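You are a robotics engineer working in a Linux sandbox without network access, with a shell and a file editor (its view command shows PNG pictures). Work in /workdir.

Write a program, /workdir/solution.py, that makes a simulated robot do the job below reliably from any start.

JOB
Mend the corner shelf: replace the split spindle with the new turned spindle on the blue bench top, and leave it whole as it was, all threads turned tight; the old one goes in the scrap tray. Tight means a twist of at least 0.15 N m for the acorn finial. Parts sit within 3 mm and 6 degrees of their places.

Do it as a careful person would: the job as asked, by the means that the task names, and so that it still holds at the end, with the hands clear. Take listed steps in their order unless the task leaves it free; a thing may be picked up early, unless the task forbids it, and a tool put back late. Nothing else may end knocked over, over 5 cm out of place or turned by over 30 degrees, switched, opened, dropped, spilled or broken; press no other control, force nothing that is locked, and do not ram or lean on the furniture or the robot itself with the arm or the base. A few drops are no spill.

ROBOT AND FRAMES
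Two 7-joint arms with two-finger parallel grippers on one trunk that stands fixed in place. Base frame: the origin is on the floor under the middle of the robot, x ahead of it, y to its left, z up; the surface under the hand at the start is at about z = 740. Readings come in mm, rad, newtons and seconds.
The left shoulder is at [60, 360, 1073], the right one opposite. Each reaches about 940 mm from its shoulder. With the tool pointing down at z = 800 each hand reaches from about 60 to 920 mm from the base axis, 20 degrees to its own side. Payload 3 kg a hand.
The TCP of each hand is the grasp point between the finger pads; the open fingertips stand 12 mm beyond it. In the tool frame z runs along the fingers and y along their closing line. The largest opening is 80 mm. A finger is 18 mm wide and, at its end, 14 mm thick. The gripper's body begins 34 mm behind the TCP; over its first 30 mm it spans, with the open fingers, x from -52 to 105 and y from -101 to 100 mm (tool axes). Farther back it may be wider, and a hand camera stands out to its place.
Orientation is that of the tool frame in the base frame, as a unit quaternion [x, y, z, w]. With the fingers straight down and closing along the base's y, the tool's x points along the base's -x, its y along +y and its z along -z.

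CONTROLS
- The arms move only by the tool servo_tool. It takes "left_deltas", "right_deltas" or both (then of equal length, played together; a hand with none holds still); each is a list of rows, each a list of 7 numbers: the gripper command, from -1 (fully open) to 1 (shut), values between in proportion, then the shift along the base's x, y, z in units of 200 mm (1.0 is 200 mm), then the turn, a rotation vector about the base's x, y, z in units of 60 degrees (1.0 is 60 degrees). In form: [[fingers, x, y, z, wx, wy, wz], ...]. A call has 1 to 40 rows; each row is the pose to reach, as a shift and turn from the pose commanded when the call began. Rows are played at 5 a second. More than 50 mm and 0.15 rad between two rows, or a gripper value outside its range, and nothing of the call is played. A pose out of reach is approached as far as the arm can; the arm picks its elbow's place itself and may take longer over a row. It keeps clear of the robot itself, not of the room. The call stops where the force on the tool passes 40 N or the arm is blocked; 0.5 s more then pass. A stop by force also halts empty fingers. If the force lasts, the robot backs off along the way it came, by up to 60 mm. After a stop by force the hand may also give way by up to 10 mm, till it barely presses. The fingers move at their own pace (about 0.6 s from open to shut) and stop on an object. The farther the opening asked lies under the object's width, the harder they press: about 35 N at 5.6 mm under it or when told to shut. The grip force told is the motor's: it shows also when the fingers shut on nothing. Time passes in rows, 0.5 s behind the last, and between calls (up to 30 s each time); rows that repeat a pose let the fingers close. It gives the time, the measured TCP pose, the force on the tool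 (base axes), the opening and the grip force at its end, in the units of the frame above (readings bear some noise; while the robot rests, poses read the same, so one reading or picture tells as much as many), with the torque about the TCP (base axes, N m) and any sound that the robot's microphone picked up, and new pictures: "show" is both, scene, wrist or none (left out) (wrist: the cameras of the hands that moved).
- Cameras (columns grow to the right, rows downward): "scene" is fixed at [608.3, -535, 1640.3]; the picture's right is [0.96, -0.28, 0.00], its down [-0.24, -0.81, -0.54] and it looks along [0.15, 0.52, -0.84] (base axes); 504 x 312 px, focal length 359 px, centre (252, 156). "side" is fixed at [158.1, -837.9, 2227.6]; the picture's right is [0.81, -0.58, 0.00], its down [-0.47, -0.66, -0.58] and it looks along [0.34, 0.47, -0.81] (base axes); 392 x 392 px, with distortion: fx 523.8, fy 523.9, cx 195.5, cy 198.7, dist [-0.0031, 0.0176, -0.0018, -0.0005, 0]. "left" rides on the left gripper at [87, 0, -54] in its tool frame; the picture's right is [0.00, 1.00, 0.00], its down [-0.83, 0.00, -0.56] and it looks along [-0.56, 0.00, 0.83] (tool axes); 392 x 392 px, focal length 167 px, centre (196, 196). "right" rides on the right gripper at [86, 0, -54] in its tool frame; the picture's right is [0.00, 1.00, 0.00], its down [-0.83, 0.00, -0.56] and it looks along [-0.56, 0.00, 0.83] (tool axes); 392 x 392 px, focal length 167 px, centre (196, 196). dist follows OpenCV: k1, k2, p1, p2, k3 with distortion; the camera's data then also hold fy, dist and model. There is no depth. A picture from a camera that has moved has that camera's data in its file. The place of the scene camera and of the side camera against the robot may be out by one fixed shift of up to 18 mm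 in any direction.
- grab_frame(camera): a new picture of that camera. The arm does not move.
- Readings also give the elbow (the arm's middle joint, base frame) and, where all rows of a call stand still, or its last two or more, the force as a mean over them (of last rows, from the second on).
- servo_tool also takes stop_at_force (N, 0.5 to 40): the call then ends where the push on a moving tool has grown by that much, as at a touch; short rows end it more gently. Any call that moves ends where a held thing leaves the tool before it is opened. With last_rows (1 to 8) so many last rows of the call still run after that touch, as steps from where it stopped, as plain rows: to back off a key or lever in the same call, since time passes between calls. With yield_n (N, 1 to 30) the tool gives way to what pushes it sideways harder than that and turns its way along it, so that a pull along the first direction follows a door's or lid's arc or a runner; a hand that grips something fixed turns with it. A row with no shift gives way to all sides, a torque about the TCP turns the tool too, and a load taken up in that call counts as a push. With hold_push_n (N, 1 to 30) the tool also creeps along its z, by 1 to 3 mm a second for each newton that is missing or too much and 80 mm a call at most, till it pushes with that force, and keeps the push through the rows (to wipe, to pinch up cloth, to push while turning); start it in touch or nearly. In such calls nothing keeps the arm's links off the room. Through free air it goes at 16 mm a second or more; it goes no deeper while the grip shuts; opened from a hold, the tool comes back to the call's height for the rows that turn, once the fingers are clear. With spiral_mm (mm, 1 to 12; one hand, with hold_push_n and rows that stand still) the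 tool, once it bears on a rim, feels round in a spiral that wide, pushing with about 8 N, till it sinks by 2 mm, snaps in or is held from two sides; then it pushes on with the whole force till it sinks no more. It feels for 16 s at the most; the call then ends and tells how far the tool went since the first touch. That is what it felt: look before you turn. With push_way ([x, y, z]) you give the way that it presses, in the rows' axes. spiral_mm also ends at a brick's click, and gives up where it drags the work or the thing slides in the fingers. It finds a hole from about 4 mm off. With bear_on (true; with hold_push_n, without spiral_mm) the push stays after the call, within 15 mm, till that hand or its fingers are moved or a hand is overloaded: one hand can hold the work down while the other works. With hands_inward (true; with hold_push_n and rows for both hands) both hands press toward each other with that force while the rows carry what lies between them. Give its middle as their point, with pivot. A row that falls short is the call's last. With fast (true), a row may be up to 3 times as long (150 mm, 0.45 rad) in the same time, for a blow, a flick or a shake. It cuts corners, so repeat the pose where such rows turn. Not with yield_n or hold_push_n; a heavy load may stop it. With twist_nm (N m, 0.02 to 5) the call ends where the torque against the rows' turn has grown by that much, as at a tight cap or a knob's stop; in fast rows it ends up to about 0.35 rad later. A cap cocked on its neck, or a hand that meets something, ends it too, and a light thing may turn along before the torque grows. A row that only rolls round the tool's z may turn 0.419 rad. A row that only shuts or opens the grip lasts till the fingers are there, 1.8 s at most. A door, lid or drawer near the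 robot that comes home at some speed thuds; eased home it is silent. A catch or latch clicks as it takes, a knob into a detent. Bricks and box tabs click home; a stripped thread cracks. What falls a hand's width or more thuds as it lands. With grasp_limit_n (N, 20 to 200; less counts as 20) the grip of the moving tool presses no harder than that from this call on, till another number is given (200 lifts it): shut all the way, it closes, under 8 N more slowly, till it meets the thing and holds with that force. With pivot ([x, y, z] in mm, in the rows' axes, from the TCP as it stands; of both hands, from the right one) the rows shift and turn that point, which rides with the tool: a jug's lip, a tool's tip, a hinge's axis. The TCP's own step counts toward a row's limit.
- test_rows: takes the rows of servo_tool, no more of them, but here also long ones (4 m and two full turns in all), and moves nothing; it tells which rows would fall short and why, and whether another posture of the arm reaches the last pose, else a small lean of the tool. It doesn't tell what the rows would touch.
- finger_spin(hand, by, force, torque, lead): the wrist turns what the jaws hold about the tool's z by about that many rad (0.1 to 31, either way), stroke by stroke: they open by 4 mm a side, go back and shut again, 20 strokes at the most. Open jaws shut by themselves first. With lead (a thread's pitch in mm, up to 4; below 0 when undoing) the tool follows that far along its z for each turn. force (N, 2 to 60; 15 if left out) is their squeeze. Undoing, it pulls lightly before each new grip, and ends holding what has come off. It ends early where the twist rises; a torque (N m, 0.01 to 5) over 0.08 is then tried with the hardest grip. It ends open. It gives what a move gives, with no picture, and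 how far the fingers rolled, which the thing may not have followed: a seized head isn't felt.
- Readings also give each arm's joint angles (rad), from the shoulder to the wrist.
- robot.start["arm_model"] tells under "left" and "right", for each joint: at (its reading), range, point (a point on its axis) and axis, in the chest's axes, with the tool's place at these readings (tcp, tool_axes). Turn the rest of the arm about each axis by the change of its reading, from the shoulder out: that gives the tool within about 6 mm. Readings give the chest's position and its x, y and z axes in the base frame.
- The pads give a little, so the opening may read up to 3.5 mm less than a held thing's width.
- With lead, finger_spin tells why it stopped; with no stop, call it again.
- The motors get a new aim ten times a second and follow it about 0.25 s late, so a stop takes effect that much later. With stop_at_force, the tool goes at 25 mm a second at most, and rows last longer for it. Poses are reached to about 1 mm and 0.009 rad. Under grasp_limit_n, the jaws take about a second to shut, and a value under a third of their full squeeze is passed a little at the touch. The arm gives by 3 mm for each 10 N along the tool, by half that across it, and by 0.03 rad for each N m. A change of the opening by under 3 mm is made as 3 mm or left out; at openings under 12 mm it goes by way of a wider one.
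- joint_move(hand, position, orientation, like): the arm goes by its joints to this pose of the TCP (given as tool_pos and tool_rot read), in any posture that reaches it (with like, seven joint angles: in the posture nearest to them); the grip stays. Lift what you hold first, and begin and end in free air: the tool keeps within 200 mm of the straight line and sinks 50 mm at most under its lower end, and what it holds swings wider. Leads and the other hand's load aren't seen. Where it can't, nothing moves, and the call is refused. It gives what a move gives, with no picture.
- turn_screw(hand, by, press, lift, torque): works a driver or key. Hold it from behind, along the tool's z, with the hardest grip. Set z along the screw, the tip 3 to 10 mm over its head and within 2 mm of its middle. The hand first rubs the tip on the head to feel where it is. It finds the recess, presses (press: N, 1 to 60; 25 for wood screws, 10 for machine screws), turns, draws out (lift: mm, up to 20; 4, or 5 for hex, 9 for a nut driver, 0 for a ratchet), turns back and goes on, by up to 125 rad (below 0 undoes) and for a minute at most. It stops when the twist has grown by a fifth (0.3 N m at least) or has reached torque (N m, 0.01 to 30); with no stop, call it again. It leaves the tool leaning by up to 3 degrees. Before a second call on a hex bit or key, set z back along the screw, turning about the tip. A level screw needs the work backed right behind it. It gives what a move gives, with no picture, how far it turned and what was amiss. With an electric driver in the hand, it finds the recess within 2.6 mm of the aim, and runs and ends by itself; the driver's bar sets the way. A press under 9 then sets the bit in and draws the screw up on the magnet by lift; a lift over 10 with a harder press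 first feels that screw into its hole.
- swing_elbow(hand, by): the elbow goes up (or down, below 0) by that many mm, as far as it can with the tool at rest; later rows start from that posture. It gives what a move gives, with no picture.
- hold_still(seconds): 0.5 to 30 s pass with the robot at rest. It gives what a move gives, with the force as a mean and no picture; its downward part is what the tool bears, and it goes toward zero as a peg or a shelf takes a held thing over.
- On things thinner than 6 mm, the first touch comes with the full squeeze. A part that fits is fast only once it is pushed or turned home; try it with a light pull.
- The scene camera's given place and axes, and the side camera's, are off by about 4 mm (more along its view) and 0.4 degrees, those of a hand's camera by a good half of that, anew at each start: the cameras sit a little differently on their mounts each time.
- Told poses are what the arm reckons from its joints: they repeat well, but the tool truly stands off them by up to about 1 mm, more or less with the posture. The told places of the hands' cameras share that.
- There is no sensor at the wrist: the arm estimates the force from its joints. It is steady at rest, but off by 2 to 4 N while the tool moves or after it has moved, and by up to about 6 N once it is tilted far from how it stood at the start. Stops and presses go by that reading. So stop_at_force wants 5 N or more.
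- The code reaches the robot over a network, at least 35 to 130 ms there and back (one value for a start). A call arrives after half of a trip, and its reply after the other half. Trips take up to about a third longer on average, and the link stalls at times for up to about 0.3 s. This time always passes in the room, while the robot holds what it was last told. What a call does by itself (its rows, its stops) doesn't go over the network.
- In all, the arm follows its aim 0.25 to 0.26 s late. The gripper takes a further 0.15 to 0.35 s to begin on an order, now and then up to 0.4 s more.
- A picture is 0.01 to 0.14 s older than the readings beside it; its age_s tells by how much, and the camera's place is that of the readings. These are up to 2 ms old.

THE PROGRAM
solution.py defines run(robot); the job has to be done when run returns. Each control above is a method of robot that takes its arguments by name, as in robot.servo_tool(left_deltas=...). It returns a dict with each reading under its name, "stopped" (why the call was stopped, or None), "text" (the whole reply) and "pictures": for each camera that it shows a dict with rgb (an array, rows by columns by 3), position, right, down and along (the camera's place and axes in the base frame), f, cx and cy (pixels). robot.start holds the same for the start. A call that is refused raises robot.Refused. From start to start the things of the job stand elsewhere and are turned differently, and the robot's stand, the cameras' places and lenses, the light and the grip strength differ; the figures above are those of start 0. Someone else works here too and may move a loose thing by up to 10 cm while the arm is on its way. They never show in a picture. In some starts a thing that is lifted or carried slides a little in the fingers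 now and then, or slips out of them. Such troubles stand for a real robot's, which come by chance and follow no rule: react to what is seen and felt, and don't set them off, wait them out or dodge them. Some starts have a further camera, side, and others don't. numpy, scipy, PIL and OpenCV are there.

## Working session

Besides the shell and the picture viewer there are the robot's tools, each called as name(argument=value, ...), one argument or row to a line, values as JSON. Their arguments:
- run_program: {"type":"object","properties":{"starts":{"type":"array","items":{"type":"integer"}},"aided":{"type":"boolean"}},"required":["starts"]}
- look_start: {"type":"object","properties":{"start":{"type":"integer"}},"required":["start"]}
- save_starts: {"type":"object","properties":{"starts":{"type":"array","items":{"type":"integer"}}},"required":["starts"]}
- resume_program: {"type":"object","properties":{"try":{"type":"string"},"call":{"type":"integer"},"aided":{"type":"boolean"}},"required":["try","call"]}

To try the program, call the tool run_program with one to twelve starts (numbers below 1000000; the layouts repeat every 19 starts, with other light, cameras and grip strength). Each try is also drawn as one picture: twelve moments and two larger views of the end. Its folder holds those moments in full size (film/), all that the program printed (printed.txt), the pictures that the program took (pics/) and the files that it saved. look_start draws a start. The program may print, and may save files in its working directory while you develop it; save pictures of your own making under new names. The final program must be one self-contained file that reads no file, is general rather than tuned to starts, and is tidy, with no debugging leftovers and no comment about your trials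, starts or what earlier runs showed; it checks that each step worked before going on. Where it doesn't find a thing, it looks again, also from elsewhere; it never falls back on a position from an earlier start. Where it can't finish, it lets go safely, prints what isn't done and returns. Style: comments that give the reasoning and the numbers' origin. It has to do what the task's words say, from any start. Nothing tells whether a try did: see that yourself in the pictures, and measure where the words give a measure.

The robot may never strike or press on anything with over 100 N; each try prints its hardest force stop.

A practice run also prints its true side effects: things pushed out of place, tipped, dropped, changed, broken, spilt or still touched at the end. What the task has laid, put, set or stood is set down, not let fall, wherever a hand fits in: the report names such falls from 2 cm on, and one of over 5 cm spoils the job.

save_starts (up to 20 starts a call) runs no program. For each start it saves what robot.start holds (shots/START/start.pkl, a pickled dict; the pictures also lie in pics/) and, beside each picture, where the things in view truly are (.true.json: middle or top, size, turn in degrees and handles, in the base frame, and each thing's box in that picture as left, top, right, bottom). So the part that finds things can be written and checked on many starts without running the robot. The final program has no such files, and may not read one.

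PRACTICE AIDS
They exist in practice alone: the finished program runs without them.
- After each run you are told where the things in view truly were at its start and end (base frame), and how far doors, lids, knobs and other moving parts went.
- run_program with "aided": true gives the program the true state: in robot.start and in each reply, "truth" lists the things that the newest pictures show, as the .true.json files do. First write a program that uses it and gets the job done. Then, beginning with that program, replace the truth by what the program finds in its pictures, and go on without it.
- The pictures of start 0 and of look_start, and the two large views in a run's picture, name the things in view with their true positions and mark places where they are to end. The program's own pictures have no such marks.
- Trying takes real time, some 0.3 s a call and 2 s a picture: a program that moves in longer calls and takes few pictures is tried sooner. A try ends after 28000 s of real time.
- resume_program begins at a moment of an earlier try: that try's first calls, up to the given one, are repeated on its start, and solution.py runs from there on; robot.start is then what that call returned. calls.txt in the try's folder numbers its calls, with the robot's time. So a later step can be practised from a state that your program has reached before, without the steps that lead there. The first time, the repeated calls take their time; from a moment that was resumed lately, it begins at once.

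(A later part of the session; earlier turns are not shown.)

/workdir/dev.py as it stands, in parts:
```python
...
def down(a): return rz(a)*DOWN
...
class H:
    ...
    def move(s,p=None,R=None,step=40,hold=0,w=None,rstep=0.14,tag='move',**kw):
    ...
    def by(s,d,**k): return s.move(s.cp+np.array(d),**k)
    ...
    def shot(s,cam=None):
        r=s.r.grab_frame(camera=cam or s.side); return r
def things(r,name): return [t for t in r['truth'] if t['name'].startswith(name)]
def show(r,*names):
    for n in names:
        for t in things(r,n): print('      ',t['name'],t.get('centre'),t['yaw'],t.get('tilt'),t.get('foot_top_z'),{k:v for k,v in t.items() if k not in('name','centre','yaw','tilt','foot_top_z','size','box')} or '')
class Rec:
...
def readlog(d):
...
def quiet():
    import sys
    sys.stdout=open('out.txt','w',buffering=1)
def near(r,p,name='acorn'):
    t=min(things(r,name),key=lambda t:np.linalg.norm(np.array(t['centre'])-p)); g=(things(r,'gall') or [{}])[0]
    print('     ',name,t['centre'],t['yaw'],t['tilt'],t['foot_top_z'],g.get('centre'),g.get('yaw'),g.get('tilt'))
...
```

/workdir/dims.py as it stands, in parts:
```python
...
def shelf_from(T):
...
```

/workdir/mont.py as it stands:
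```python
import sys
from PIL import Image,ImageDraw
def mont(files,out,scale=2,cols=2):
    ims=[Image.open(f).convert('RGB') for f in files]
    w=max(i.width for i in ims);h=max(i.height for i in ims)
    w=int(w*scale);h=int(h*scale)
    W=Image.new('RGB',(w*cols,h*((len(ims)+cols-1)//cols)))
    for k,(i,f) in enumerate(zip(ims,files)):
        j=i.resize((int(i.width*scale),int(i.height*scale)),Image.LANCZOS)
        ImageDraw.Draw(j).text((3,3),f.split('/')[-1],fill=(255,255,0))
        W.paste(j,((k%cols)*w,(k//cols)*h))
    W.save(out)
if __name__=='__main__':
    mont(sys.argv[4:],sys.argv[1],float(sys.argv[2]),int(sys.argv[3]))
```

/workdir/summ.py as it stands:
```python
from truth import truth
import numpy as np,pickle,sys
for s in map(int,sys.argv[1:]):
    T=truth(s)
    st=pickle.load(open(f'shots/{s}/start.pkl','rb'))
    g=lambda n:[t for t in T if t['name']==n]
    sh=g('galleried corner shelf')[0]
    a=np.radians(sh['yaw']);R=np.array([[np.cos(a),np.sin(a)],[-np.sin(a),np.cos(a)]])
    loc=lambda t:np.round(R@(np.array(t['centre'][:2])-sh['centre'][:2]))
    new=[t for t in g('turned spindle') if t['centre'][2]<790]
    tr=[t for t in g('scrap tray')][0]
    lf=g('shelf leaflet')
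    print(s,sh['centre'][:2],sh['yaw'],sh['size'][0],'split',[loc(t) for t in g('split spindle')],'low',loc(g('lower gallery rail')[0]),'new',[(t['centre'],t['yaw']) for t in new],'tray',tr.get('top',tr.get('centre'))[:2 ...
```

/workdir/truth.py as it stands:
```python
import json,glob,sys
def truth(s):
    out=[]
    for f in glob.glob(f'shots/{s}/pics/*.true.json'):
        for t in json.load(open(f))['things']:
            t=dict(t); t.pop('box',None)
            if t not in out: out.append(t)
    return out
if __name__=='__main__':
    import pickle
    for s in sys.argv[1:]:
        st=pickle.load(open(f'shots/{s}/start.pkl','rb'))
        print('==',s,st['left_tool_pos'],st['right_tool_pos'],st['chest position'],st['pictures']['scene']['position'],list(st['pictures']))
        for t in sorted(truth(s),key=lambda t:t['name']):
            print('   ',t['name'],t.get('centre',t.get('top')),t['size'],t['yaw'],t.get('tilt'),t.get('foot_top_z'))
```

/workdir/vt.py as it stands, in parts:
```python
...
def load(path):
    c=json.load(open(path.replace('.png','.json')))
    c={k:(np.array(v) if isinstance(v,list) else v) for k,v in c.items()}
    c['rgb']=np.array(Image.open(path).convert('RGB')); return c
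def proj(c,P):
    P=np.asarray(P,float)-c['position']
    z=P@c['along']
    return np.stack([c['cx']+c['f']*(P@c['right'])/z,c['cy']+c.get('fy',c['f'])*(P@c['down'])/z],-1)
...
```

```bash
cd /workdir && for s in 1 3; do grep -v ' move p' runs/013_start$s/out.txt | sed -E 's/ e \[[^]]*\] \[[^]]*\]//; s/ p \[[^]]*\]//; s/ F \[.* w / w /; s/\[838.0, 876.0\]//' | cut -c1-250 | paste -sd' ' | sed -E 's/ ([0-9.]+ finger_spin)/\n\1/g; s/ +/ /g'; done
```

```text
 acorn [508.0, -225.0, 857.0] 111.0 0 [561.0, -96.0, 793.0] 111.0 0 acorn [508.0, -225.0, 857.0] 180.0 0 [561.0, -96.0, 793.0] 111.0 0
23.9 finger_spin yaw 0.3 w 38.5 0.0 the twist at the wrist rose to the torque asked for fingers rolled: 1.117 | strokes: 3 | stopped: the twist at the wrist rose to the torque asked for acorn [508.0, -225.0, 857.0] 110.0 0 [561.0, -96.0, 793.0] 111.0 0
36.1 finger_spin yaw -7.8 w 38.2 0.1 the twist at the wrist rose to the torque asked for fingers rolled: 0.035 | strokes: 2 | stopped: the twist at the wrist rose to the torque asked for acorn [509.0, -226.0, 857.0] 97.0 0 [561.0, -97.0, 793.0] 111.0 0
48.1 finger_spin yaw -10.8 w 38.5 0.0 the twist at the wrist rose to the torque asked for fingers rolled: 0.035 | strokes: 2 | stopped: the twist at the wrist rose to the torque asked for acorn [509.0, -226.0, 857.0] 94.0 0 [561.0, -97.0, 793.0] 111.0 0
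60.6 finger_spin yaw -18.8 w 38.5 0.1 the twist at the wrist rose to the torque asked for fingers rolled: 0.017 | strokes: 2 | stopped: the twist at the wrist rose to the torque asked for acorn [509.0, -226.0, 857.0] 88.0 0 [561.0, -97.0, 793.0] 111.0 0
69.9 finger_spin yaw -75.7 w 38.5 0.0 fingers rolled: 0.995 | strokes: 1 acorn [508.0, -225.0, 857.0] 87.0 0 [561.0, -97.0, 793.0] 111.0 0 136.79904174804688 acorn [691.0, -154.0, 857.0] 111.0 0 [561.0, -97.0, 793.0] 111.0 0 acorn [691.0, -156.0, 857.0] 179.0 0 [561.0, -97.0, 793.0] 111.0 0
95.7 finger_spin yaw -4.8 w 38.5 0.1 the twist at the wrist rose to the torque asked for fingers rolled: 1.1 | strokes: 3 | stopped: the twist at the wrist rose to the torque asked for acorn [691.0, -156.0, 857.0] 102.0 0 [561.0, -97.0, 793.0] 111.0 0
108.4 finger_spin yaw -11.6 w 38.2 0.1 the twist at the wrist rose to the torque asked for fingers rolled: 0.035 | strokes: 2 | stopped: the twist at the wrist rose to the torque asked for acorn [691.0, -156.0, 857.0] 93.0 0 [561.0, -97.0, 793.0] 111.0 0
121.1 finger_spin yaw -15.7 w 38.2 0.0 the twist at the wrist rose to the torque asked for fingers rolled: 0.035 | strokes: 2 | stopped: the twist at the wrist rose to the torque asked for acorn [691.0, -156.0, 857.0] 89.0 0 [561.0, -97.0, 793.0] 111.0 0
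134.0 finger_spin yaw -24.2 w 38.5 0.0 the twist at the wrist rose to the torque asked for fingers rolled: 0.035 | strokes: 2 | stopped: the twist at the wrist rose to the torque asked for acorn [691.0, -156.0, 857.0] 83.0 0 [561.0, -97.0, 793.0] 111.0 0
142.7 finger_spin yaw -81.7 w 38.5 0.0 fingers rolled: 0.995 | strokes: 1 acorn [691.0, -156.0, 857.0] 82.0 0 [561.0, -97.0, 793.0] 111.0 0 269.3867588043213 acorn [622.0, 28.0, 857.0] 111.0 0 [561.0, -97.0, 793.0] 111.0 0 acorn [621.0, 27.0, 857.0] 180.0 0 [561.0, -98.0, 793.0] 111.0 0
169.4 finger_spin yaw -5.0 w 38.2 0.2 the twist at the wrist rose to the torque asked for fingers rolled: 1.117 | strokes: 3 | stopped: the twist at the wrist rose to the torque asked for acorn [621.0, 28.0, 857.0] 102.0 0 [560.0, -98.0, 793.0] 111.0 0
182.0 finger_spin yaw -6.7 w 38.2 0.1 the twist at the wrist rose to the torque asked for fingers rolled: 0.035 | strokes: 2 | stopped: the twist at the wrist rose to the torque asked for acorn [621.0, 28.0, 857.0] 98.0 0 [560.0, -98.0, 793.0] 111.0 0
194.6 finger_spin yaw -10.7 w 38.2 0.0 the twist at the wrist rose to the torque asked for fingers rolled: 0.017 | strokes: 2 | stopped: the twist at the wrist rose to the torque asked for acorn [621.0, 28.0, 857.0] 94.0 0 [560.0, -98.0, 793.0] 111.0 0
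207.4 finger_spin yaw -18.8 w 38.2 0.0 the twist at the wrist rose to the torque asked for fingers rolled: 0.035 | strokes: 2 | stopped: the twist at the wrist rose to the torque asked for acorn [620.0, 28.0, 857.0] 86.0 0 [560.0, -98.0, 793.0] 111.0 0
223.4 finger_spin yaw -79.1 w 38.5 0.1 fingers rolled: 0.995 | strokes: 2 acorn [623.0, 27.0, 857.0] 82.0 0 [560.0, -98.0, 793.0] 110.0 0 434.5033106803894
 acorn [535.0, -111.0, 857.0] 163.0 0 [466.0, 11.0, 793.0] 163.0 0 acorn [535.0, -111.0, 857.0] -128.0 0 [467.0, 11.0, 793.0] 163.0 0
23.1 finger_spin yaw -5.8 w 38.3 0.0 the twist at the wrist rose to the torque asked for fingers rolled: 1.1 | strokes: 3 | stopped: the twist at the wrist rose to the torque asked for acorn [535.0, -111.0, 857.0] 158.0 0 [467.0, 11.0, 793.0] 163.0 0
35.4 finger_spin yaw -11.0 w 38.3 0.0 the twist at the wrist rose to the torque asked for fingers rolled: 0.017 | strokes: 2 | stopped: the twist at the wrist rose to the torque asked for acorn [535.0, -111.0, 857.0] 154.0 0 [467.0, 11.0, 793.0] 163.0 0
47.4 finger_spin yaw -17.2 w 38.3 0.1 the twist at the wrist rose to the torque asked for fingers rolled: 0.017 | strokes: 2 | stopped: the twist at the wrist rose to the torque asked for acorn [535.0, -111.0, 857.0] 148.0 0 [467.0, 11.0, 793.0] 163.0 0
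59.5 finger_spin yaw -27.4 w 38.5 0.1 the twist at the wrist rose to the torque asked for fingers rolled: 0.017 | strokes: 2 | stopped: the twist at the wrist rose to the torque asked for acorn [535.0, -111.0, 857.0] 140.0 0 [467.0, 11.0, 793.0] 163.0 0
68.3 finger_spin yaw -84.5 w 38.5 0.2 fingers rolled: 0.995 | strokes: 1 acorn [535.0, -111.0, 857.0] 139.0 0 [467.0, 11.0, 793.0] 163.0 0 131.16262555122375 acorn [593.0, 77.0, 857.0] 163.0 0 [467.0, 11.0, 793.0] 163.0 0 acorn [593.0, 77.0, 857.0] -128.0 0 [466.0, 10.0, 793.0] 163.0 0
93.4 finger_spin yaw -3.0 w 38.5 0.1 the twist at the wrist rose to the torque asked for fingers rolled: 1.1 | strokes: 3 | stopped: the twist at the wrist rose to the torque asked for acorn [593.0, 77.0, 857.0] 160.0 0 [466.0, 10.0, 793.0] 163.0 0
106.0 finger_spin yaw -11.8 w 38.5 0.1 the twist at the wrist rose to the torque asked for fingers rolled: 0.035 | strokes: 2 | stopped: the twist at the wrist rose to the torque asked for acorn [593.0, 77.0, 857.0] 152.0 0 [466.0, 10.0, 793.0] 163.0 0
119.1 finger_spin yaw -22.7 w 38.5 0.1 the twist at the wrist rose to the torque asked for fingers rolled: 0.035 | strokes: 2 | stopped: the twist at the wrist rose to the torque asked for acorn [593.0, 77.0, 857.0] 142.0 0 [466.0, 10.0, 793.0] 163.0 0
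131.8 finger_spin yaw -32.0 w 38.5 0.1 the twist at the wrist rose to the torque asked for fingers rolled: 0.017 | strokes: 2 | stopped: the twist at the wrist rose to the torque asked for acorn [593.0, 77.0, 857.0] 135.0 0 [466.0, 10.0, 793.0] 163.0 0
147.8 finger_spin yaw -28.4 w 38.5 0.0 fingers rolled: 0.995 | strokes: 2 acorn [594.0, 75.0, 857.0] 133.0 0 [466.0, 10.0, 793.0] 162.0 0 276.8092534542084 acorn [406.0, 136.0, 857.0] 162.0 0 [466.0, 10.0, 793.0] 162.0 0 acorn [406.0, 136.0, 857.0] -129.0 0 [466.0, 10.0, 793.0] 162.0 0
172.7 finger_spin yaw 1.8 w 38.5 0.1 the twist at the wrist rose to the torque asked for fingers rolled: 1.117 | strokes: 3 | stopped: the twist at the wrist rose to the torque asked for acorn [405.0, 135.0, 857.0] 164.0 0 [466.0, 10.0, 793.0] 162.0 0
185.4 finger_spin yaw -7.5 w 38.3 0.0 the twist at the wrist rose to the torque asked for fingers rolled: 0.035 | strokes: 2 | stopped: the twist at the wrist rose to the torque asked for acorn [405.0, 135.0, 857.0] 155.0 0 [466.0, 10.0, 793.0] 162.0 0
198.0 finger_spin yaw -16.3 w 38.3 0.1 the twist at the wrist rose to the torque asked for fingers rolled: 0.017 | strokes: 2 | stopped: the twist at the wrist rose to the torque asked for acorn [405.0, 135.0, 857.0] 149.0 0 [466.0, 10.0, 793.0] 162.0 0
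210.7 finger_spin yaw -25.3 w 38.3 0.1 the twist at the wrist rose to the torque asked for fingers rolled: 0.017 | strokes: 2 | stopped: the twist at the wrist rose to the torque asked for acorn [405.0, 135.0, 857.0] 138.0 0 [466.0, 10.0, 793.0] 162.0 0
223.8 finger_spin yaw -35.6 w 38.5 0.0 the twist at the wrist rose to the torque asked for fingers rolled: 0.035 | strokes: 2 | stopped: the twist at the wrist rose to the torque asked for acorn [404.0, 135.0, 857.0] 133.0 0 [465.0, 10.0, 793.0] 162.0 0 435.1750695705414
```

```bash
cd /workdir && grep -h -o 'w 1[34]\.[0-9] [0-9.]*' runs/009*/out.txt | awk '{print int($3)}' | sort -n | uniq -c | paste -sd' '; tail -32 runs/008_start1/out.txt | grep -v ' move p' | cut -c1-200; cat > solution.py <<'EOF'
import sys; sys.path.insert(0,'/workdir')
from dev import *
from dims import shelf_from
def fine(h,p,R=None):
    p=np.array(p,float)
    h.move(p,R,hold=1)
    e=h.p-p
    if np.abs(e[:2]).max()>0.25: h.move(h.cp-e,hold=1)
def run(robot):
    quiet(); t0=time.time()
    robot=Rec(robot)
    h=H(robot,'right')
    r=h.shot('scene'); o,a,R=shelf_from(r['truth']); show(r,'split'); print(o,np.degrees(a),o+R@[98.5,0])
    h.by([0,0,-16]); h.shot()
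    h.by([0,0,-12],stop_at_force=5,step=2); near(h.shot(),h.p,'split')
    h.move(w=40); h.by([0,0,90]); near(h.shot(),h.p,'split')
    for name,loc,dy,park in (('lower',[100.5,0],0,[560,-590]),('upper',[0,100.5],-np.pi/2,[560,-520])):
        h.move([*park,900],down(0),w=50)
        r=h.shot(); t=things(r,name)[0]; print(t)
        fine(h,[*t['centre'][:2],754]); h.move(w=0); g=h.p[:2]-t['centre'][:2]
        h.move([*park,900]); near(h.shot(),h.p,name)
        for off,da in (([0,0],0),([0,1.0],0),([1.0,0],0),([0,-1.7],0),([-1.7,0],0),([0,0],0.9),([0,2.5],0),([0,0],0)):
            o,a,R=shelf_from(h.shot('scene')['truth'])
            print('TEST',name,off,da,o,np.degrees(a))
            c=o+R@(np.array(loc)+off)
            h.move([*c,max(h.cp[2],866)],down(a+dy+np.radians(da)))
            fine(h,[*c,866]); near(h.shot(),h.p,name)
            h.by([0,0,-34],stop_at_force=6,step=2); r=h.shot(); near(r,h.p,name)
            if h.p[2]>836:
                show(r,'turned','split')
                h.move(hold=20,hold_push_n=8,spiral_mm=3,tag='spiral'); near(h.shot(),h.p,name)
            h.move([*h.cp[:2],866],step=6)
        h.by([0,0,-34],stop_at_force=6,step=2)
        h.move(w=50); h.by([0,0,70]); near(h.shot(),h.p,name)
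        print(time.time()-t0)
EOF
```

```text
      3 25      11 26       5 28      18 29      19 30      11 31      17 32       7 33       7 34      13 35      14 36       9 37       6 38       4 39      10 40       9 43       5 44
      lower [655.0, -61.0, 866.0] 111.0 0 [857.0, 875.0] [561.0, -97.0, 793.0] 111.0 0
       turned spindle [674.0, -109.0, 790.0] 111.0 0 [752.0, 828.0] 
       turned spindle [615.0, -360.0, 789.0] -90.0 0 [751.0, 827.0] 
       turned spindle [638.0, -17.0, 790.0] 112.0 0 [752.0, 828.0] 
       turned spindle [646.0, -173.0, 790.0] 111.0 0 [752.0, 828.0] 
       turned spindle [601.0, -191.0, 790.0] 111.0 0 [752.0, 828.0] 
       turned spindle [555.0, -208.0, 790.0] 111.0 0 [752.0, 828.0] 
       split spindle [656.0, -63.0, 790.0] 111.0 0 [752.0, 828.0] 
      lower [561.0, -590.0, 749.0] 0.0 0 [740.0, 758.0] [561.0, -97.0, 793.0] 111.0 0
      split [656.0, -65.0, 808.0] 111.0 0 [770.0, 846.0] [561.0, -98.0, 793.0] 111.0 0
128.76262307167053
```

resume_program(
  try="008_start1",
  call=124,
  aided=true,
)

```text
start 1: the program ran to its end; ended at 505 s after 174 calls; force stops 0; side effects: none; picture: runs/014_start1/film.png
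truly, at the start (base frame, mm): galleried corner shelf middle [561.0, -96.0, 793.0], turned 111.0 degrees; turned spindle middle [674.0, -108.0, 790.0], turned 111.0 degrees; turned spindle middle [615.0, -360.0, 789.0], turned -90.0 degrees; turned spindle middle [638.0, -16.0, 790.0], turned 111.0 degrees; turned spindle middle [646.0, -172.0, 790.0], turned 111.0 degrees; turned spindle middle [600.0, -190.0, 790.0], turned 111.0 degrees; turned spindle middle [554.0, -207.0, 790.0], turned 111.0 degrees; lower gallery rail middle [656.0, -60.0, 829.0], turned 111.0 degrees; upper gallery rail middle [598.0, -190.0, 829.0], turned -159.0 degrees; acorn finial middle [692.0, -154.0, 857.0], turned 111.0 degrees; acorn finial middle [620.0, 30.0, 857.0], turned 111.0 degrees; acorn finial middle [508.0, -225.0, 857.0], turned 111.0 degrees; split spindle middle [656.0, -62.0, 790.0], turned 111.0 degrees; scrap tray top [615.0, 230.0, 744.0], turned -90.0 degrees; scrap tray middle [615.0, 230.0, 757.0], turned -90.0 degrees
truly, at the end (base frame, mm): galleried corner shelf middle [557.0, -99.0, 793.0], turned 111.0 degrees; turned spindle middle [670.0, -110.0, 790.0], turned 112.0 degrees; turned spindle middle [615.0, -360.0, 789.0], turned -90.0 degrees; turned spindle middle [634.0, -19.0, 790.0], turned 111.0 degrees; turned spindle middle [642.0, -174.0, 790.0], turned 112.0 degrees; turned spindle middle [596.0, -192.0, 790.0], turned 111.0 degrees; turned spindle middle [551.0, -210.0, 790.0], turned 111.0 degrees; lower gallery rail middle [651.0, -62.0, 829.0], turned 111.0 degrees; upper gallery rail middle [594.0, -193.0, 829.0], turned -159.0 degrees; acorn finial middle [420.0, -510.0, 759.0], turned 178.0 degrees; acorn finial middle [419.0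, -350.0, 759.0], turned -147.0 degrees; split spindle middle [652.0, -65.0, 790.0], turned 111.0 degrees; scrap tray top [615.0, 230.0, 744.0], turned -90.0 degrees; shelf leaflet middle [925.0, -209.0, 873.0], turned -102.0 degrees
```

```bash
cd /workdir && sed -e 's/stopped in row/STOP/; s/(right hand): the force on the tool changed by as much as was asked.*/force/' runs/014_start1/out.txt | sed -E 's/ e \[[^]]*\] \[[^]]*\]//; s/ T \[[^]]*\]//; s/ +/ /g' | grep -v 'turned spindle' | awk '!/ move p/ || /STOP/' | cut -c1-250
```

```text
 split spindle [656.0, -65.0, 808.0] 111.0 0 [770.0, 846.0] 
[ 691.8 -155.91] 111.21769161810654 [656.15 -64.08]
285.9 move p [656. -63.3 807.4] yaw 21.4 F [-2.1, 1.5, -1.0] w 14.0 33.2 STOP 4 force
 split [656.0, -64.0, 790.0] 111.0 0 [752.0, 828.0] [561.0, -98.0, 793.0] 111.0 0
 split [656.0, -64.0, 790.0] 111.0 0 [752.0, 828.0] [561.0, -98.0, 793.0] 111.0 0
{'name': 'lower gallery rail', 'centre': [561.0, -590.0, 749.0], 'size': [225.0, 24.0, 18.0], 'yaw': 0.0, 'tilt': 0, 'foot_top_z': [740.0, 758.0]}
 lower [559.0, -591.0, 895.0] 0.0 0 [886.0, 904.0] [561.0, -98.0, 793.0] 111.0 0
TEST lower [0, 0] 0 [ 691.79 -155.87] 111.23371767319347
 lower [655.0, -62.0, 861.0] 111.0 0 [851.0, 870.0] [561.0, -98.0, 793.0] 111.0 0
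 lower [655.0, -62.0, 829.0] 111.0 0 [820.0, 838.0] [561.0, -98.0, 793.0] 111.0 0
TEST lower [0, 1.0] 0 [ 691.79 -155.87] 111.23371767319347
 lower [654.0, -64.0, 862.0] 111.0 0 [853.0, 871.0] [561.0, -98.0, 793.0] 111.0 0
 lower [655.0, -63.0, 829.0] 111.0 0 [820.0, 838.0] [561.0, -98.0, 793.0] 111.0 0
TEST lower [1.0, 0] 0 [ 691.16 -156.71] 111.14102729668255
 lower [654.0, -62.0, 861.0] 111.0 0 [852.0, 870.0] [560.0, -99.0, 793.0] 111.0 0
 lower [654.0, -62.0, 829.0] 111.0 0 [820.0, 838.0] [560.0, -99.0, 793.0] 111.0 0
TEST lower [0, -1.7] 0 [ 691.18 -156.53] 111.16742607416839
 lower [657.0, -63.0, 861.0] 111.0 0 [852.0, 870.0] [560.0, -99.0, 793.0] 111.0 0
333.9 move p [657.4 -62.2 859.1] yaw 111.0 F [0.1, 0.9, 0.0] w 23.8 32.5 STOP 7 force
 lower [657.0, -63.0, 854.0] 111.0 0 [845.0, 863.0] [560.0, -99.0, 793.0] 111.0 0
 split spindle [656.0, -65.0, 790.0] 111.0 0 [752.0, 828.0] 
340.2 spiral p [654.3 -60.5 834. ] yaw 111.8 F [0.1, 0.7, -0.7] w 23.8 32.9 STOP 21 (right hand): it sank and bears again, or is held from two sides; the commanded pose is now the measured one the right tool went since the first touch: [-2.9, 1.5, -2
 lower [654.0, -61.0, 829.0] 112.0 0 [820.0, 838.0] [560.0, -98.0, 793.0] 111.0 0
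TEST lower [-1.7, 0] 0 [ 691.01 -155.54] 111.38341751854638
 lower [655.0, -64.0, 861.0] 111.0 1 [851.0, 871.0] [560.0, -98.0, 793.0] 111.0 0
347.3 move p [655.3 -62.9 859.1] yaw 111.2 F [-0.6, 0.0, -1.9] w 23.8 33.2 STOP 6 force
 lower [655.0, -64.0, 854.0] 111.0 0 [845.0, 863.0] [560.0, -98.0, 793.0] 111.0 0
 split spindle [655.0, -64.0, 790.0] 112.0 0 [752.0, 828.0] 
352.2 spiral p [655.1 -61.6 834.1] yaw 111.0 F [-1.3, 0.4, 1.8] w 23.8 32.6 STOP 21 (right hand): it sank and bears again, or is held from two sides; the commanded pose is now the measured one the right tool went since the first touch: [-0.4, 1.5, -2
 lower [655.0, -62.0, 829.0] 111.0 0 [820.0, 838.0] [561.0, -99.0, 793.0] 111.0 0
TEST lower [0, 0] 0.9 [ 691.41 -156.18] 111.33030397311212
 lower [655.0, -63.0, 861.0] 112.0 0 [852.0, 870.0] [560.0, -99.0, 793.0] 111.0 0
358.2 move p [655.7 -62.5 858.6] yaw 112.0 F [-0.8, 0.5, -0.6] w 23.8 33.1 STOP 6 force
 lower [655.0, -63.0, 854.0] 112.0 0 [845.0, 863.0] [560.0, -99.0, 793.0] 111.0 0
 split spindle [656.0, -65.0, 790.0] 111.0 0 [752.0, 828.0] 
362.4 spiral p [655.2 -62.8 833.7] yaw 111.6 F [-3.0, 0.7, -1.3] w 23.8 32.5 STOP 18 (right hand): it sank and bears again, or is held from two sides; the commanded pose is now the measured one the right tool went since the first touch: [-0.7, -0.4, 
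 lower [655.0, -63.0, 829.0] 112.0 0 [820.0, 838.0] [560.0, -99.0, 793.0] 112.0 0
TEST lower [0, 2.5] 0 [ 691.21 -156.42] 111.47336195998865
 lower [652.0, -64.0, 862.0] 112.0 1 [851.0, 872.0] [560.0, -99.0, 793.0] 112.0 0
368.6 move p [652.3 -63.6 858.8] yaw 111.6 F [-1.1, 1.4, -1.0] w 23.8 32.1 STOP 7 force
 lower [652.0, -64.0, 854.0] 112.0 0 [845.0, 863.0] [560.0, -99.0, 793.0] 112.0 0
 split spindle [655.0, -65.0, 790.0] 112.0 0 [752.0, 828.0] 
373.1 spiral p [654. -64.1 847. ] yaw 112.0 F [-0.7, -0.2, 0.6] w 23.8 33.4 STOP 20 (right hand): it sank and bears again, or is held from two sides; the commanded pose is now the measured one the right tool went since the first touch: [1.5, -0.3, -1
 lower [654.0, -64.0, 843.0] 112.0 7 [820.0, 865.0] [560.0, -99.0, 793.0] 112.0 0
TEST lower [0, 0] 0 [ 691.21 -156.42] 111.47336195998865
 lower [653.0, -63.0, 861.0] 112.0 1 [850.0, 872.0] [560.0, -99.0, 793.0] 112.0 0
382.7 move p [653.8 -62.4 833.9] yaw 111.5 F [-1.2, 0.4, 1.5] w 23.8 33.0 STOP 17 force
 lower [654.0, -63.0, 829.0] 111.0 0 [820.0, 839.0] [560.0, -99.0, 793.0] 112.0 0
389.1 move p [654.4 -62.6 833.5] yaw 111.4 F [-0.4, -0.6, -0.3] w 23.8 32.8 STOP 17 force
 lower [654.0, -63.0, 829.0] 111.0 0 [820.0, 838.0] [560.0, -99.0, 793.0] 112.0 0
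303.3040282726288
{'name': 'upper gallery rail', 'centre': [561.0, -521.0, 749.0], 'size': [225.0, 24.0, 18.0], 'yaw': -180.0, 'tilt': 0, 'foot_top_z': [740.0, 758.0]}
 upper [558.0, -521.0, 895.0] 180.0 0 [886.0, 904.0] [560.0, -99.0, 793.0] 112.0 0
TEST upper [0, 0] 0 [ 691. -156.43] 111.35922339649731
 upper [596.0, -194.0, 862.0] -159.0 0 [853.0, 871.0] [560.0, -99.0, 793.0] 112.0 0
 upper [597.0, -194.0, 829.0] -159.0 0 [820.0, 838.0] [560.0, -99.0, 793.0] 112.0 0
TEST upper [0, 1.0] 0 [ 690.79 -156.87] 111.23371767319347
 upper [595.0, -194.0, 862.0] -159.0 0 [853.0, 871.0] [560.0, -99.0, 793.0] 111.0 0
417.4 move p [ 596.7 -192.5 854. ] yaw 21.5 F [-0.6, 1.0, 1.5] w 23.8 33.0 STOP 9 force
 upper [596.0, -194.0, 850.0] -159.0 3 [835.0, 864.0] [560.0, -99.0, 793.0] 111.0 0
 split spindle [655.0, -65.0, 790.0] 111.0 0 [752.0, 828.0] 
421.8 spiral p [ 596.7 -192.1 838.2] yaw 21.6 F [0.6, 0.1, -0.1] w 23.8 32.8 STOP 19 (right hand): it sank and bears again, or is held from two sides; the commanded pose is now the measured one the right tool went since the first touch: [-0.2, 0.2, -
 upper [596.0, -193.0, 834.0] -158.0 3 [820.0, 848.0] [559.0, -100.0, 793.0] 111.0 0
TEST upper [1.0, 0] 0 [ 690.28 -156.69] 111.59751024673965
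 upper [596.0, -194.0, 861.0] -158.0 1 [851.0, 872.0] [559.0, -100.0, 793.0] 111.0 0
431.2 move p [ 596.3 -192.6 833.4] yaw 21.6 F [-2.4, 1.9, -0.8] w 23.8 33.2 STOP 17 force
 upper [596.0, -194.0, 829.0] -158.0 0 [820.0, 838.0] [559.0, -100.0, 793.0] 111.0 0
TEST upper [0, -1.7] 0 [ 689.79 -157.57] 111.24560966600811
 upper [598.0, -195.0, 862.0] -158.0 1 [852.0, 873.0] [559.0, -100.0, 793.0] 111.0 0
438.7 move p [ 598.7 -194.5 853.9] yaw 21.1 F [-1.0, 1.5, -0.4] w 23.8 32.9 STOP 9 force
 upper [598.0, -195.0, 850.0] -159.0 3 [836.0, 864.0] [559.0, -100.0, 793.0] 111.0 0
 split spindle [654.0, -66.0, 790.0] 111.0 0 [752.0, 828.0] 
444.8 spiral p [ 595.9 -192.1 833. ] yaw 21.1 F [0.1, 1.7, 0.7] w 23.8 33.1 STOP 21 (right hand): it sank and bears again, or is held from two sides; the commanded pose is now the measured one the right tool went since the first touch: [-2.6, 2.2, -2
 upper [595.0, -193.0, 829.0] -159.0 0 [820.0, 838.0] [559.0, -100.0, 793.0] 111.0 0
TEST upper [-1.7, 0] 0 [ 689.29 -157.75] 111.10727676639188
 upper [595.0, -197.0, 863.0] -159.0 1 [851.0, 874.0] [559.0, -100.0, 793.0] 111.0 0
452.4 move p [ 596.1 -195.2 853.9] yaw 21.1 F [-1.6, 1.6, -1.9] w 23.8 33.2 STOP 9 force
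 upper [595.0, -196.0, 850.0] -159.0 3 [836.0, 864.0] [559.0, -100.0, 793.0] 111.0 0
 split spindle [654.0, -66.0, 790.0] 111.0 0 [752.0, 828.0] 
460.2 spiral p [ 596. -190.7 833. ] yaw 21.7 F [0.0, 0.2, -1.0] w 23.8 32.9 STOP 21 (right hand): it sank and bears again, or is held from two sides; the commanded pose is now the measured one the right tool went since the first touch: [-0.1, 4.3, -2
 upper [596.0, -192.0, 829.0] -158.0 0 [820.0, 838.0] [558.0, -98.0, 793.0] 111.0 0
TEST upper [0, 0] 0.9 [ 689. -155.43] 111.35922339649731
 upper [595.0, -193.0, 862.0] -158.0 1 [850.0, 874.0] [558.0, -98.0, 793.0] 111.0 0
467.8 move p [ 595.5 -191.5 853.4] yaw 22.1 F [-0.6, 1.0, -0.9] w 23.8 33.6 STOP 9 force
 upper [595.0, -193.0, 849.0] -158.0 3 [835.0, 864.0] [558.0, -98.0, 793.0] 111.0 0
 split spindle [653.0, -64.0, 790.0] 112.0 0 [752.0, 828.0] 
472.9 spiral p [ 595.6 -191.1 833.1] yaw 22.0 F [-1.5, 1.7, 0.4] w 23.8 32.7 STOP 21 (right hand): it sank and bears again, or is held from two sides; the commanded pose is now the measured one the right tool went since the first touch: [0.1, 0.4, -2
 upper [595.0, -192.0, 829.0] -158.0 0 [820.0, 838.0] [558.0, -98.0, 793.0] 112.0 0
TEST upper [0, 2.5] 0 [ 689.01 -155.54] 111.38341751854638
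 upper [592.0, -194.0, 862.0] -159.0 0 [853.0, 871.0] [558.0, -98.0, 793.0] 111.0 0
480.3 move p [ 592.9 -192.8 853.6] yaw 21.4 F [0.0, 0.3, -1.2] w 23.8 33.1 STOP 9 force
 upper [592.0, -194.0, 850.0] -159.0 3 [836.0, 864.0] [558.0, -98.0, 793.0] 111.0 0
 split spindle [653.0, -64.0, 790.0] 112.0 0 [752.0, 828.0] 
487.4 spiral p [ 594.5 -191.6 832.8] yaw 21.5 F [-0.7, 0.7, 1.7] w 23.8 33.4 STOP 21 (right hand): it sank and bears again, or is held from two sides; the commanded pose is now the measured one the right tool went since the first touch: [1.6, 1.5, -2
 upper [594.0, -192.0, 829.0] -159.0 0 [820.0, 838.0] [557.0, -99.0, 793.0] 111.0 0
TEST upper [0, 0] 0 [ 687.88 -155.95] 111.39437774724088
 upper [594.0, -193.0, 862.0] -158.0 2 [849.0, 876.0] [557.0, -99.0, 793.0] 111.0 0
 upper [594.0, -193.0, 829.0] -158.0 0 [820.0, 838.0] [557.0, -99.0, 793.0] 111.0 0
 upper [594.0, -193.0, 829.0] -159.0 0 [820.0, 838.0] [557.0, -99.0, 793.0] 111.0 0
669.6169822216034
```

```bash
cd /workdir && cat > t1.py <<'EOF'
import pickle,glob,numpy as np
from dev import *
from dims import shelf_from
from truth import truth
from vt import proj
S=[(s,pickle.load(open(f'shots/{s}/start.pkl','rb')),truth(s)) for s in range(19)]
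for d in sorted(glob.glob('runs/009*')):
    v=readlog(d)[0][2]; S.append((d[-2:],v,v['truth']))
for s,st,T in S:
    o,a,R=shelf_from(T); out=f'{s:>2} '
    for cam in ('right','left','scene'):
        c={k:(np.array(v) if isinstance(v,list) else v) for k,v in st['pictures'][cam].items()}
        out+=f"| {c['rgb'].shape[1]} f{c['f']:.0f} {c.get('model','')} "
        def col(P):
            p=proj(c,P).astype(int); ok=(p>=0).all(1)&(p[:,0]<c['rgb'].shape[1])&(p[:,1]<(240 if cam!='scene' else 312))
            return np.median(c['rgb'][p[ok,1],p[ok,0]],0).astype(int) if ok.any() else None
        g=np.array([[x,y] for x in range(60,150,10) for y in range(60,150,10)])
        if cam!='scene':
            out+=str(col(np.c_[o+g@R.T,np.full(len(g),760)]))+str(col(np.array([[x,y,740] for x in range(300,700,20) for y in range(-600,500,20)])))
    print(out)
print(st['pictures']['right'].keys())
EOF
python3 t1.py; python3 mont.py pics/m1.png 1.2 5 runs/006_start{0,2,4,5,6,7,13,14,17,15}/pics/002_right.png
```

```text
 0 | 392 f167  [125  85  51][77 81 91]| 392 f167  [152 101  63][86 87 99]| 504 f359  
 1 | 392 f167  [206 147  93][112 113 123]| 392 f167  [225 177 110][112 118 122]| 504 f429  
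 2 | 392 f167  [225 170 103][121 120 129]| 392 f167  [249 203 134][124 120 131]| 504 f384  
 3 | 392 f167  [216 150  92][139 132 129]| 392 f167  [233 167 105][134 130 134]| 504 f428  
 4 | 392 f167  [230 168  97][101 104 109]| 392 f167  [243 193 125][ 98 106 125]| 504 f365  
 5 | 392 f167  [218 166 102][121 128 139]| 392 f167  [251 184 110][127 120 124]| 504 f330  
 6 | 392 f167  [232 169  99][123 122 126]| 392 f167  [227 163  96][103  99 106]| 504 f424  
 7 | 392 f167  [177 136  88][ 87  94 107]| 392 f167  [240 191 126][112 120 127]| 504 f319  
 8 | 392 f167  [248 183 120][133 133 127]| 392 f167  [233 185 118][113 111 116]| 504 f410  
 9 | 392 f167  [203 155  97][ 94  98 108]| 392 f167  [249 192 123][108 108 119]| 504 f429  
10 | 392 f167  [223 164 103][123 128 134]| 392 f167  [255 206 133][131 139 143]| 504 f429  
11 | 392 f167  [190 145  93][108 118 135]| 392 f167  [208 153  98][106 105 118]| 504 f344  
12 | 392 f167  [222 163 100][127 127 124]| 392 f167  [228 177 112][115 111 123]| 504 f429  
13 | 392 f167  [203 138  84][115 109 108]| 392 f167  [221 166 102][110 109 121]| 504 f429  
14 | 392 f167  [230 154  88][117 113 117]| 392 f167  [227 162  95][110 107 112]| 504 f406  
15 | 392 f167  [254 195 116][123 123 129]| 392 f167  [254 208 127][120 119 126]| 504 f373  
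16 | 392 f167  [202 148 103][113 119 132]| 392 f167  [197 144 100][ 98  95 105]| 504 f429  
17 | 392 f167  [227 173 115][119 124 136]| 392 f167  [250 214 150][133 138 153]| 504 f327  
18 | 392 f167  [238 180 114][131 134 135]| 392 f167  [242 195 127][112 116 127]| 504 f388  
19 | 392 f167  [232 177 104][117 119 125]| 392 f167  [255 227 150][137 141 151]| 504 f368  
20 | 392 f167  [194 135  85][104 105 110]| 392 f167  [185 139  86][89 90 99]| 504 f429  
21 | 392 f167  [251 200 131][132 147 173]| 392 f167  [231 189 124][115 121 133]| 504 f428  
22 | 392 f167  [255 218 148][151 158 168]| 392 f167  [255 205 136][134 131 135]| 504 f306  
25 | 392 f167  [241 170 102][124 125 129]| 392 f167  [254 189 109][123 115 118]| 504 f334  
26 | 392 f167  [220 166 107][119 122 123]| 392 f167  [212 161 100][101  99 100]| 504 f429  
27 | 392 f167  [203 149  99][104 106 109]| 392 f167  [222 172 116][102  96 103]| 504 f386  
29 | 392 f167  [250 209 144][120 135 153]| 392 f167  [190 167 110][ 90  99 104]| 504 f415  
33 | 392 f167  [237 168  96][116 115 116]| 392 f167  [244 194 117][127 127 121]| 504 f332  
34 | 392 f167  [214 172 110][109 110 119]| 392 f167  [255 245 173][146 142 157]| 504 f393  
36 | 392 f167  [223 163 105][123 124 125]| 392 f167  [254 207 147][107 102 106]| 504 f366  
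37 | 392 f167  [255 201 125][137 140 144]| 392 f167  [254 203 130][125 128 132]| 504 f429  
dict_keys(['position', 'right', 'down', 'along', 'f', 'cx', 'cy', 'age_s', 'rgb'])Traceback (most recent call last):
  File "/workdir/mont.py", line 14, in <module>
    mont(sys.argv[4:],sys.argv[1],float(sys.argv[2]),int(sys.argv[3]))
    ~~~~^^^^^^^^^^^^^^^^^^^^^^^^^^^^^^^^^^^^^^^^^^^^^^^^^^^^^^^^^^^^^^
  File "/workdir/mont.py", line 4, in mont
    ims=[Image.open(f).convert('RGB') for f in files]
         ~~~~~~~~~~^^^
    fp = builtins.open(filename, "rb")
FileNotFoundError: [Errno 2] No such file or directory: 'runs/006_start15/pics/002_right.png'
```

View /workdir/pics/m1.png

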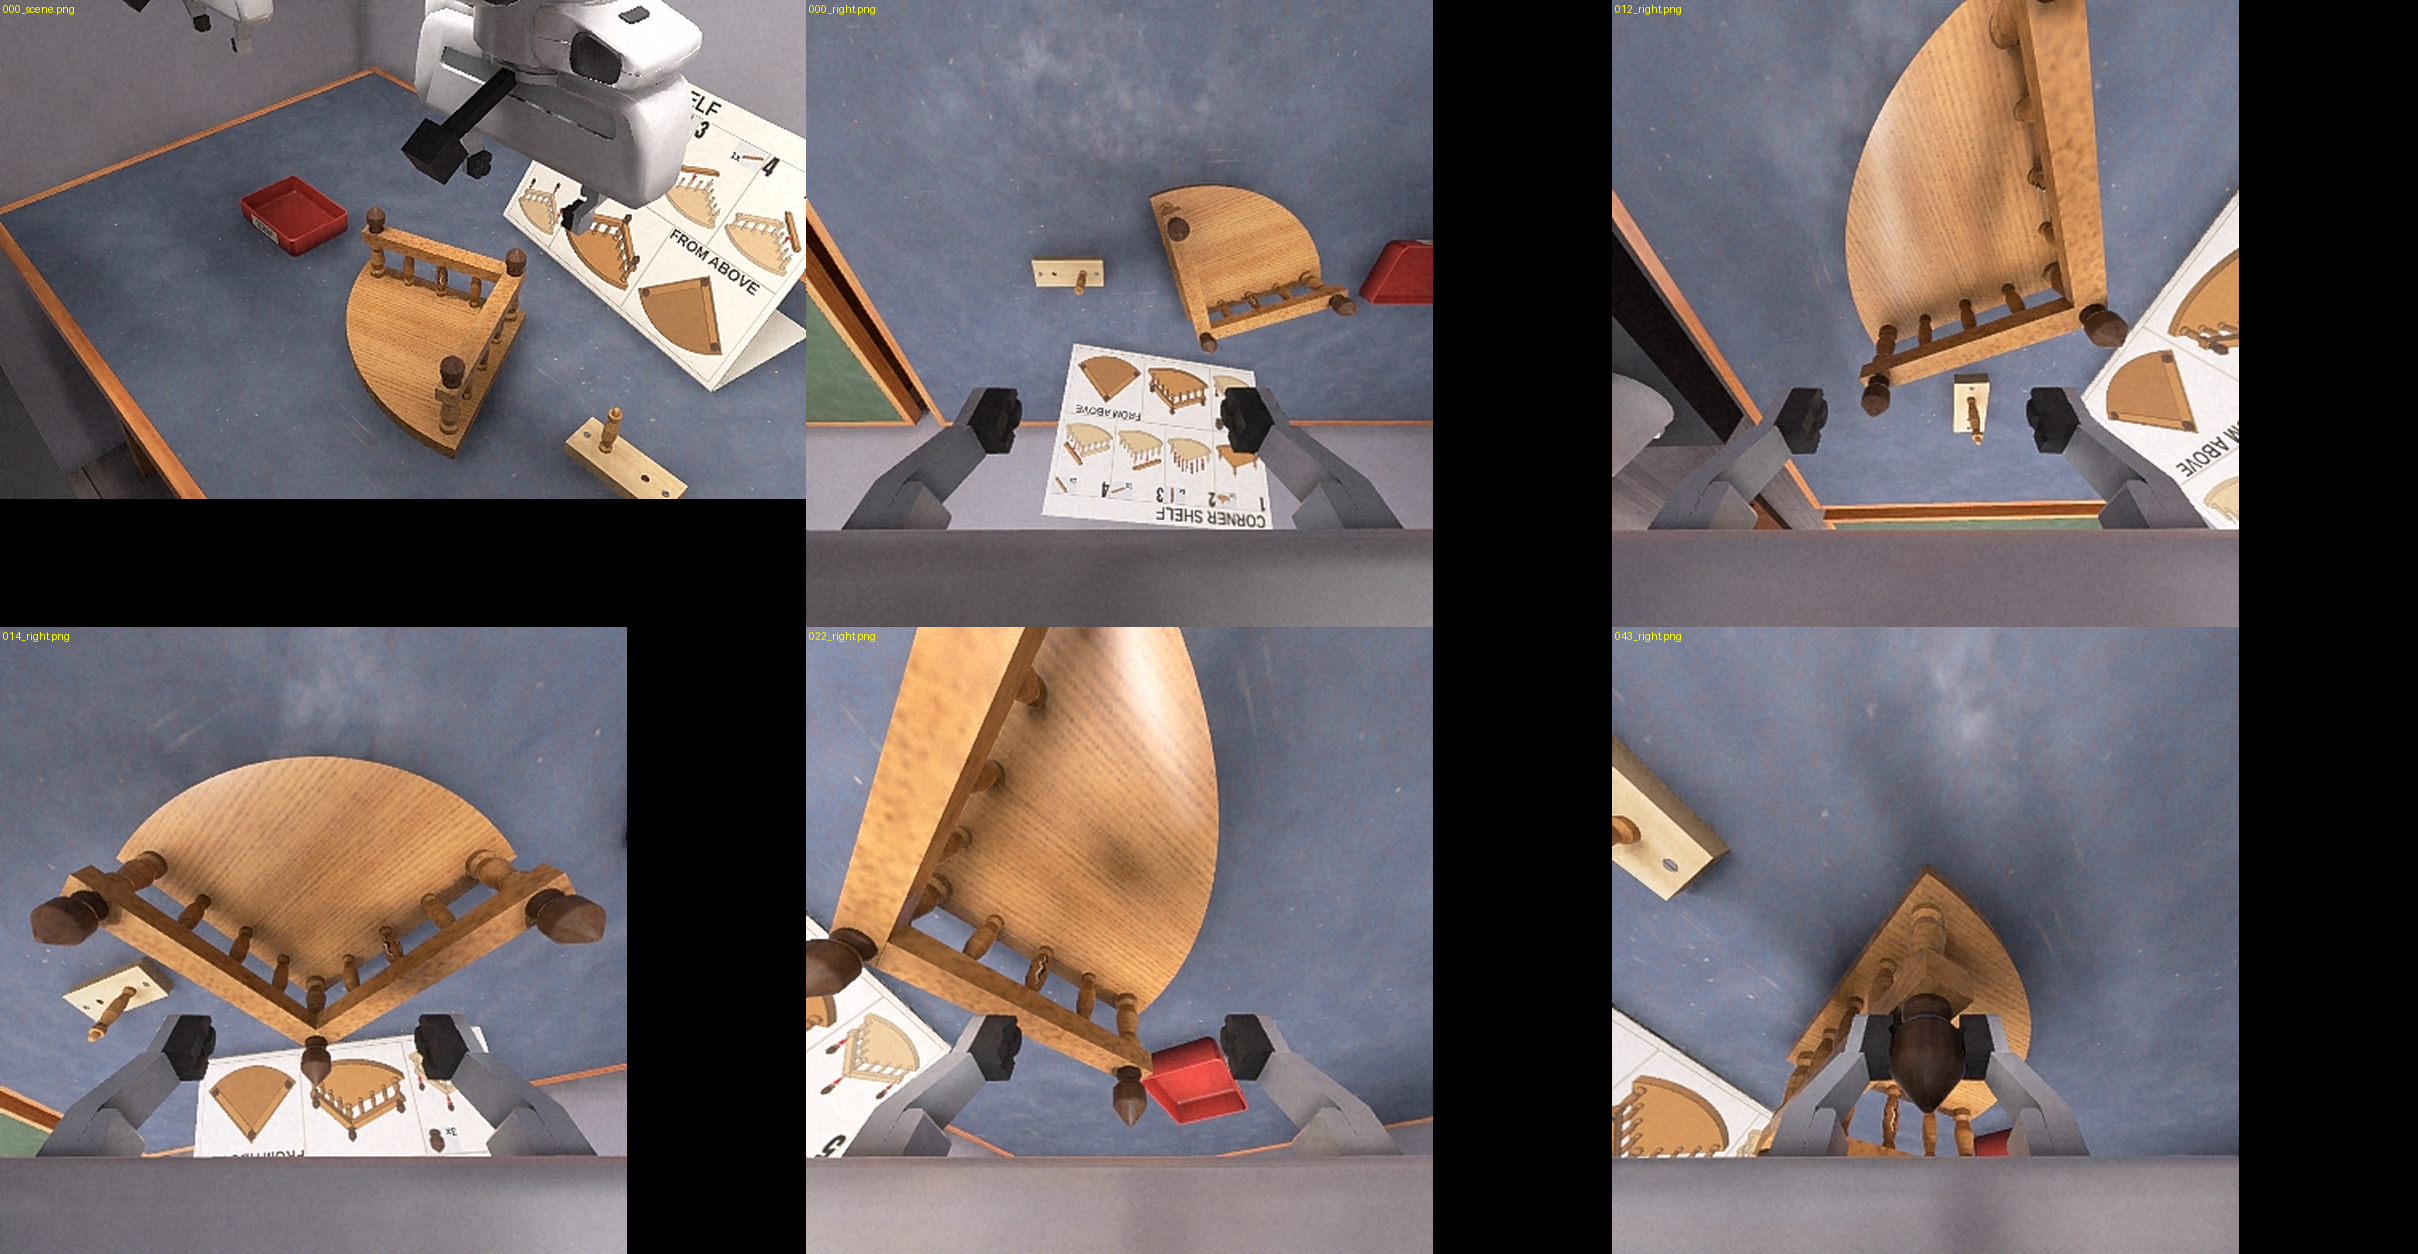

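```bash
cd /workdir && python3 mont.py pics/m1.png 1.0 5 runs/006_start{0,2,4,5,6,7,13,14,17}/pics/002_right.png shots/3/pics/*right.png; python3 summ.py 2>/dev/null | cut -c1-200 | head -22
```

```text
(no output)
```

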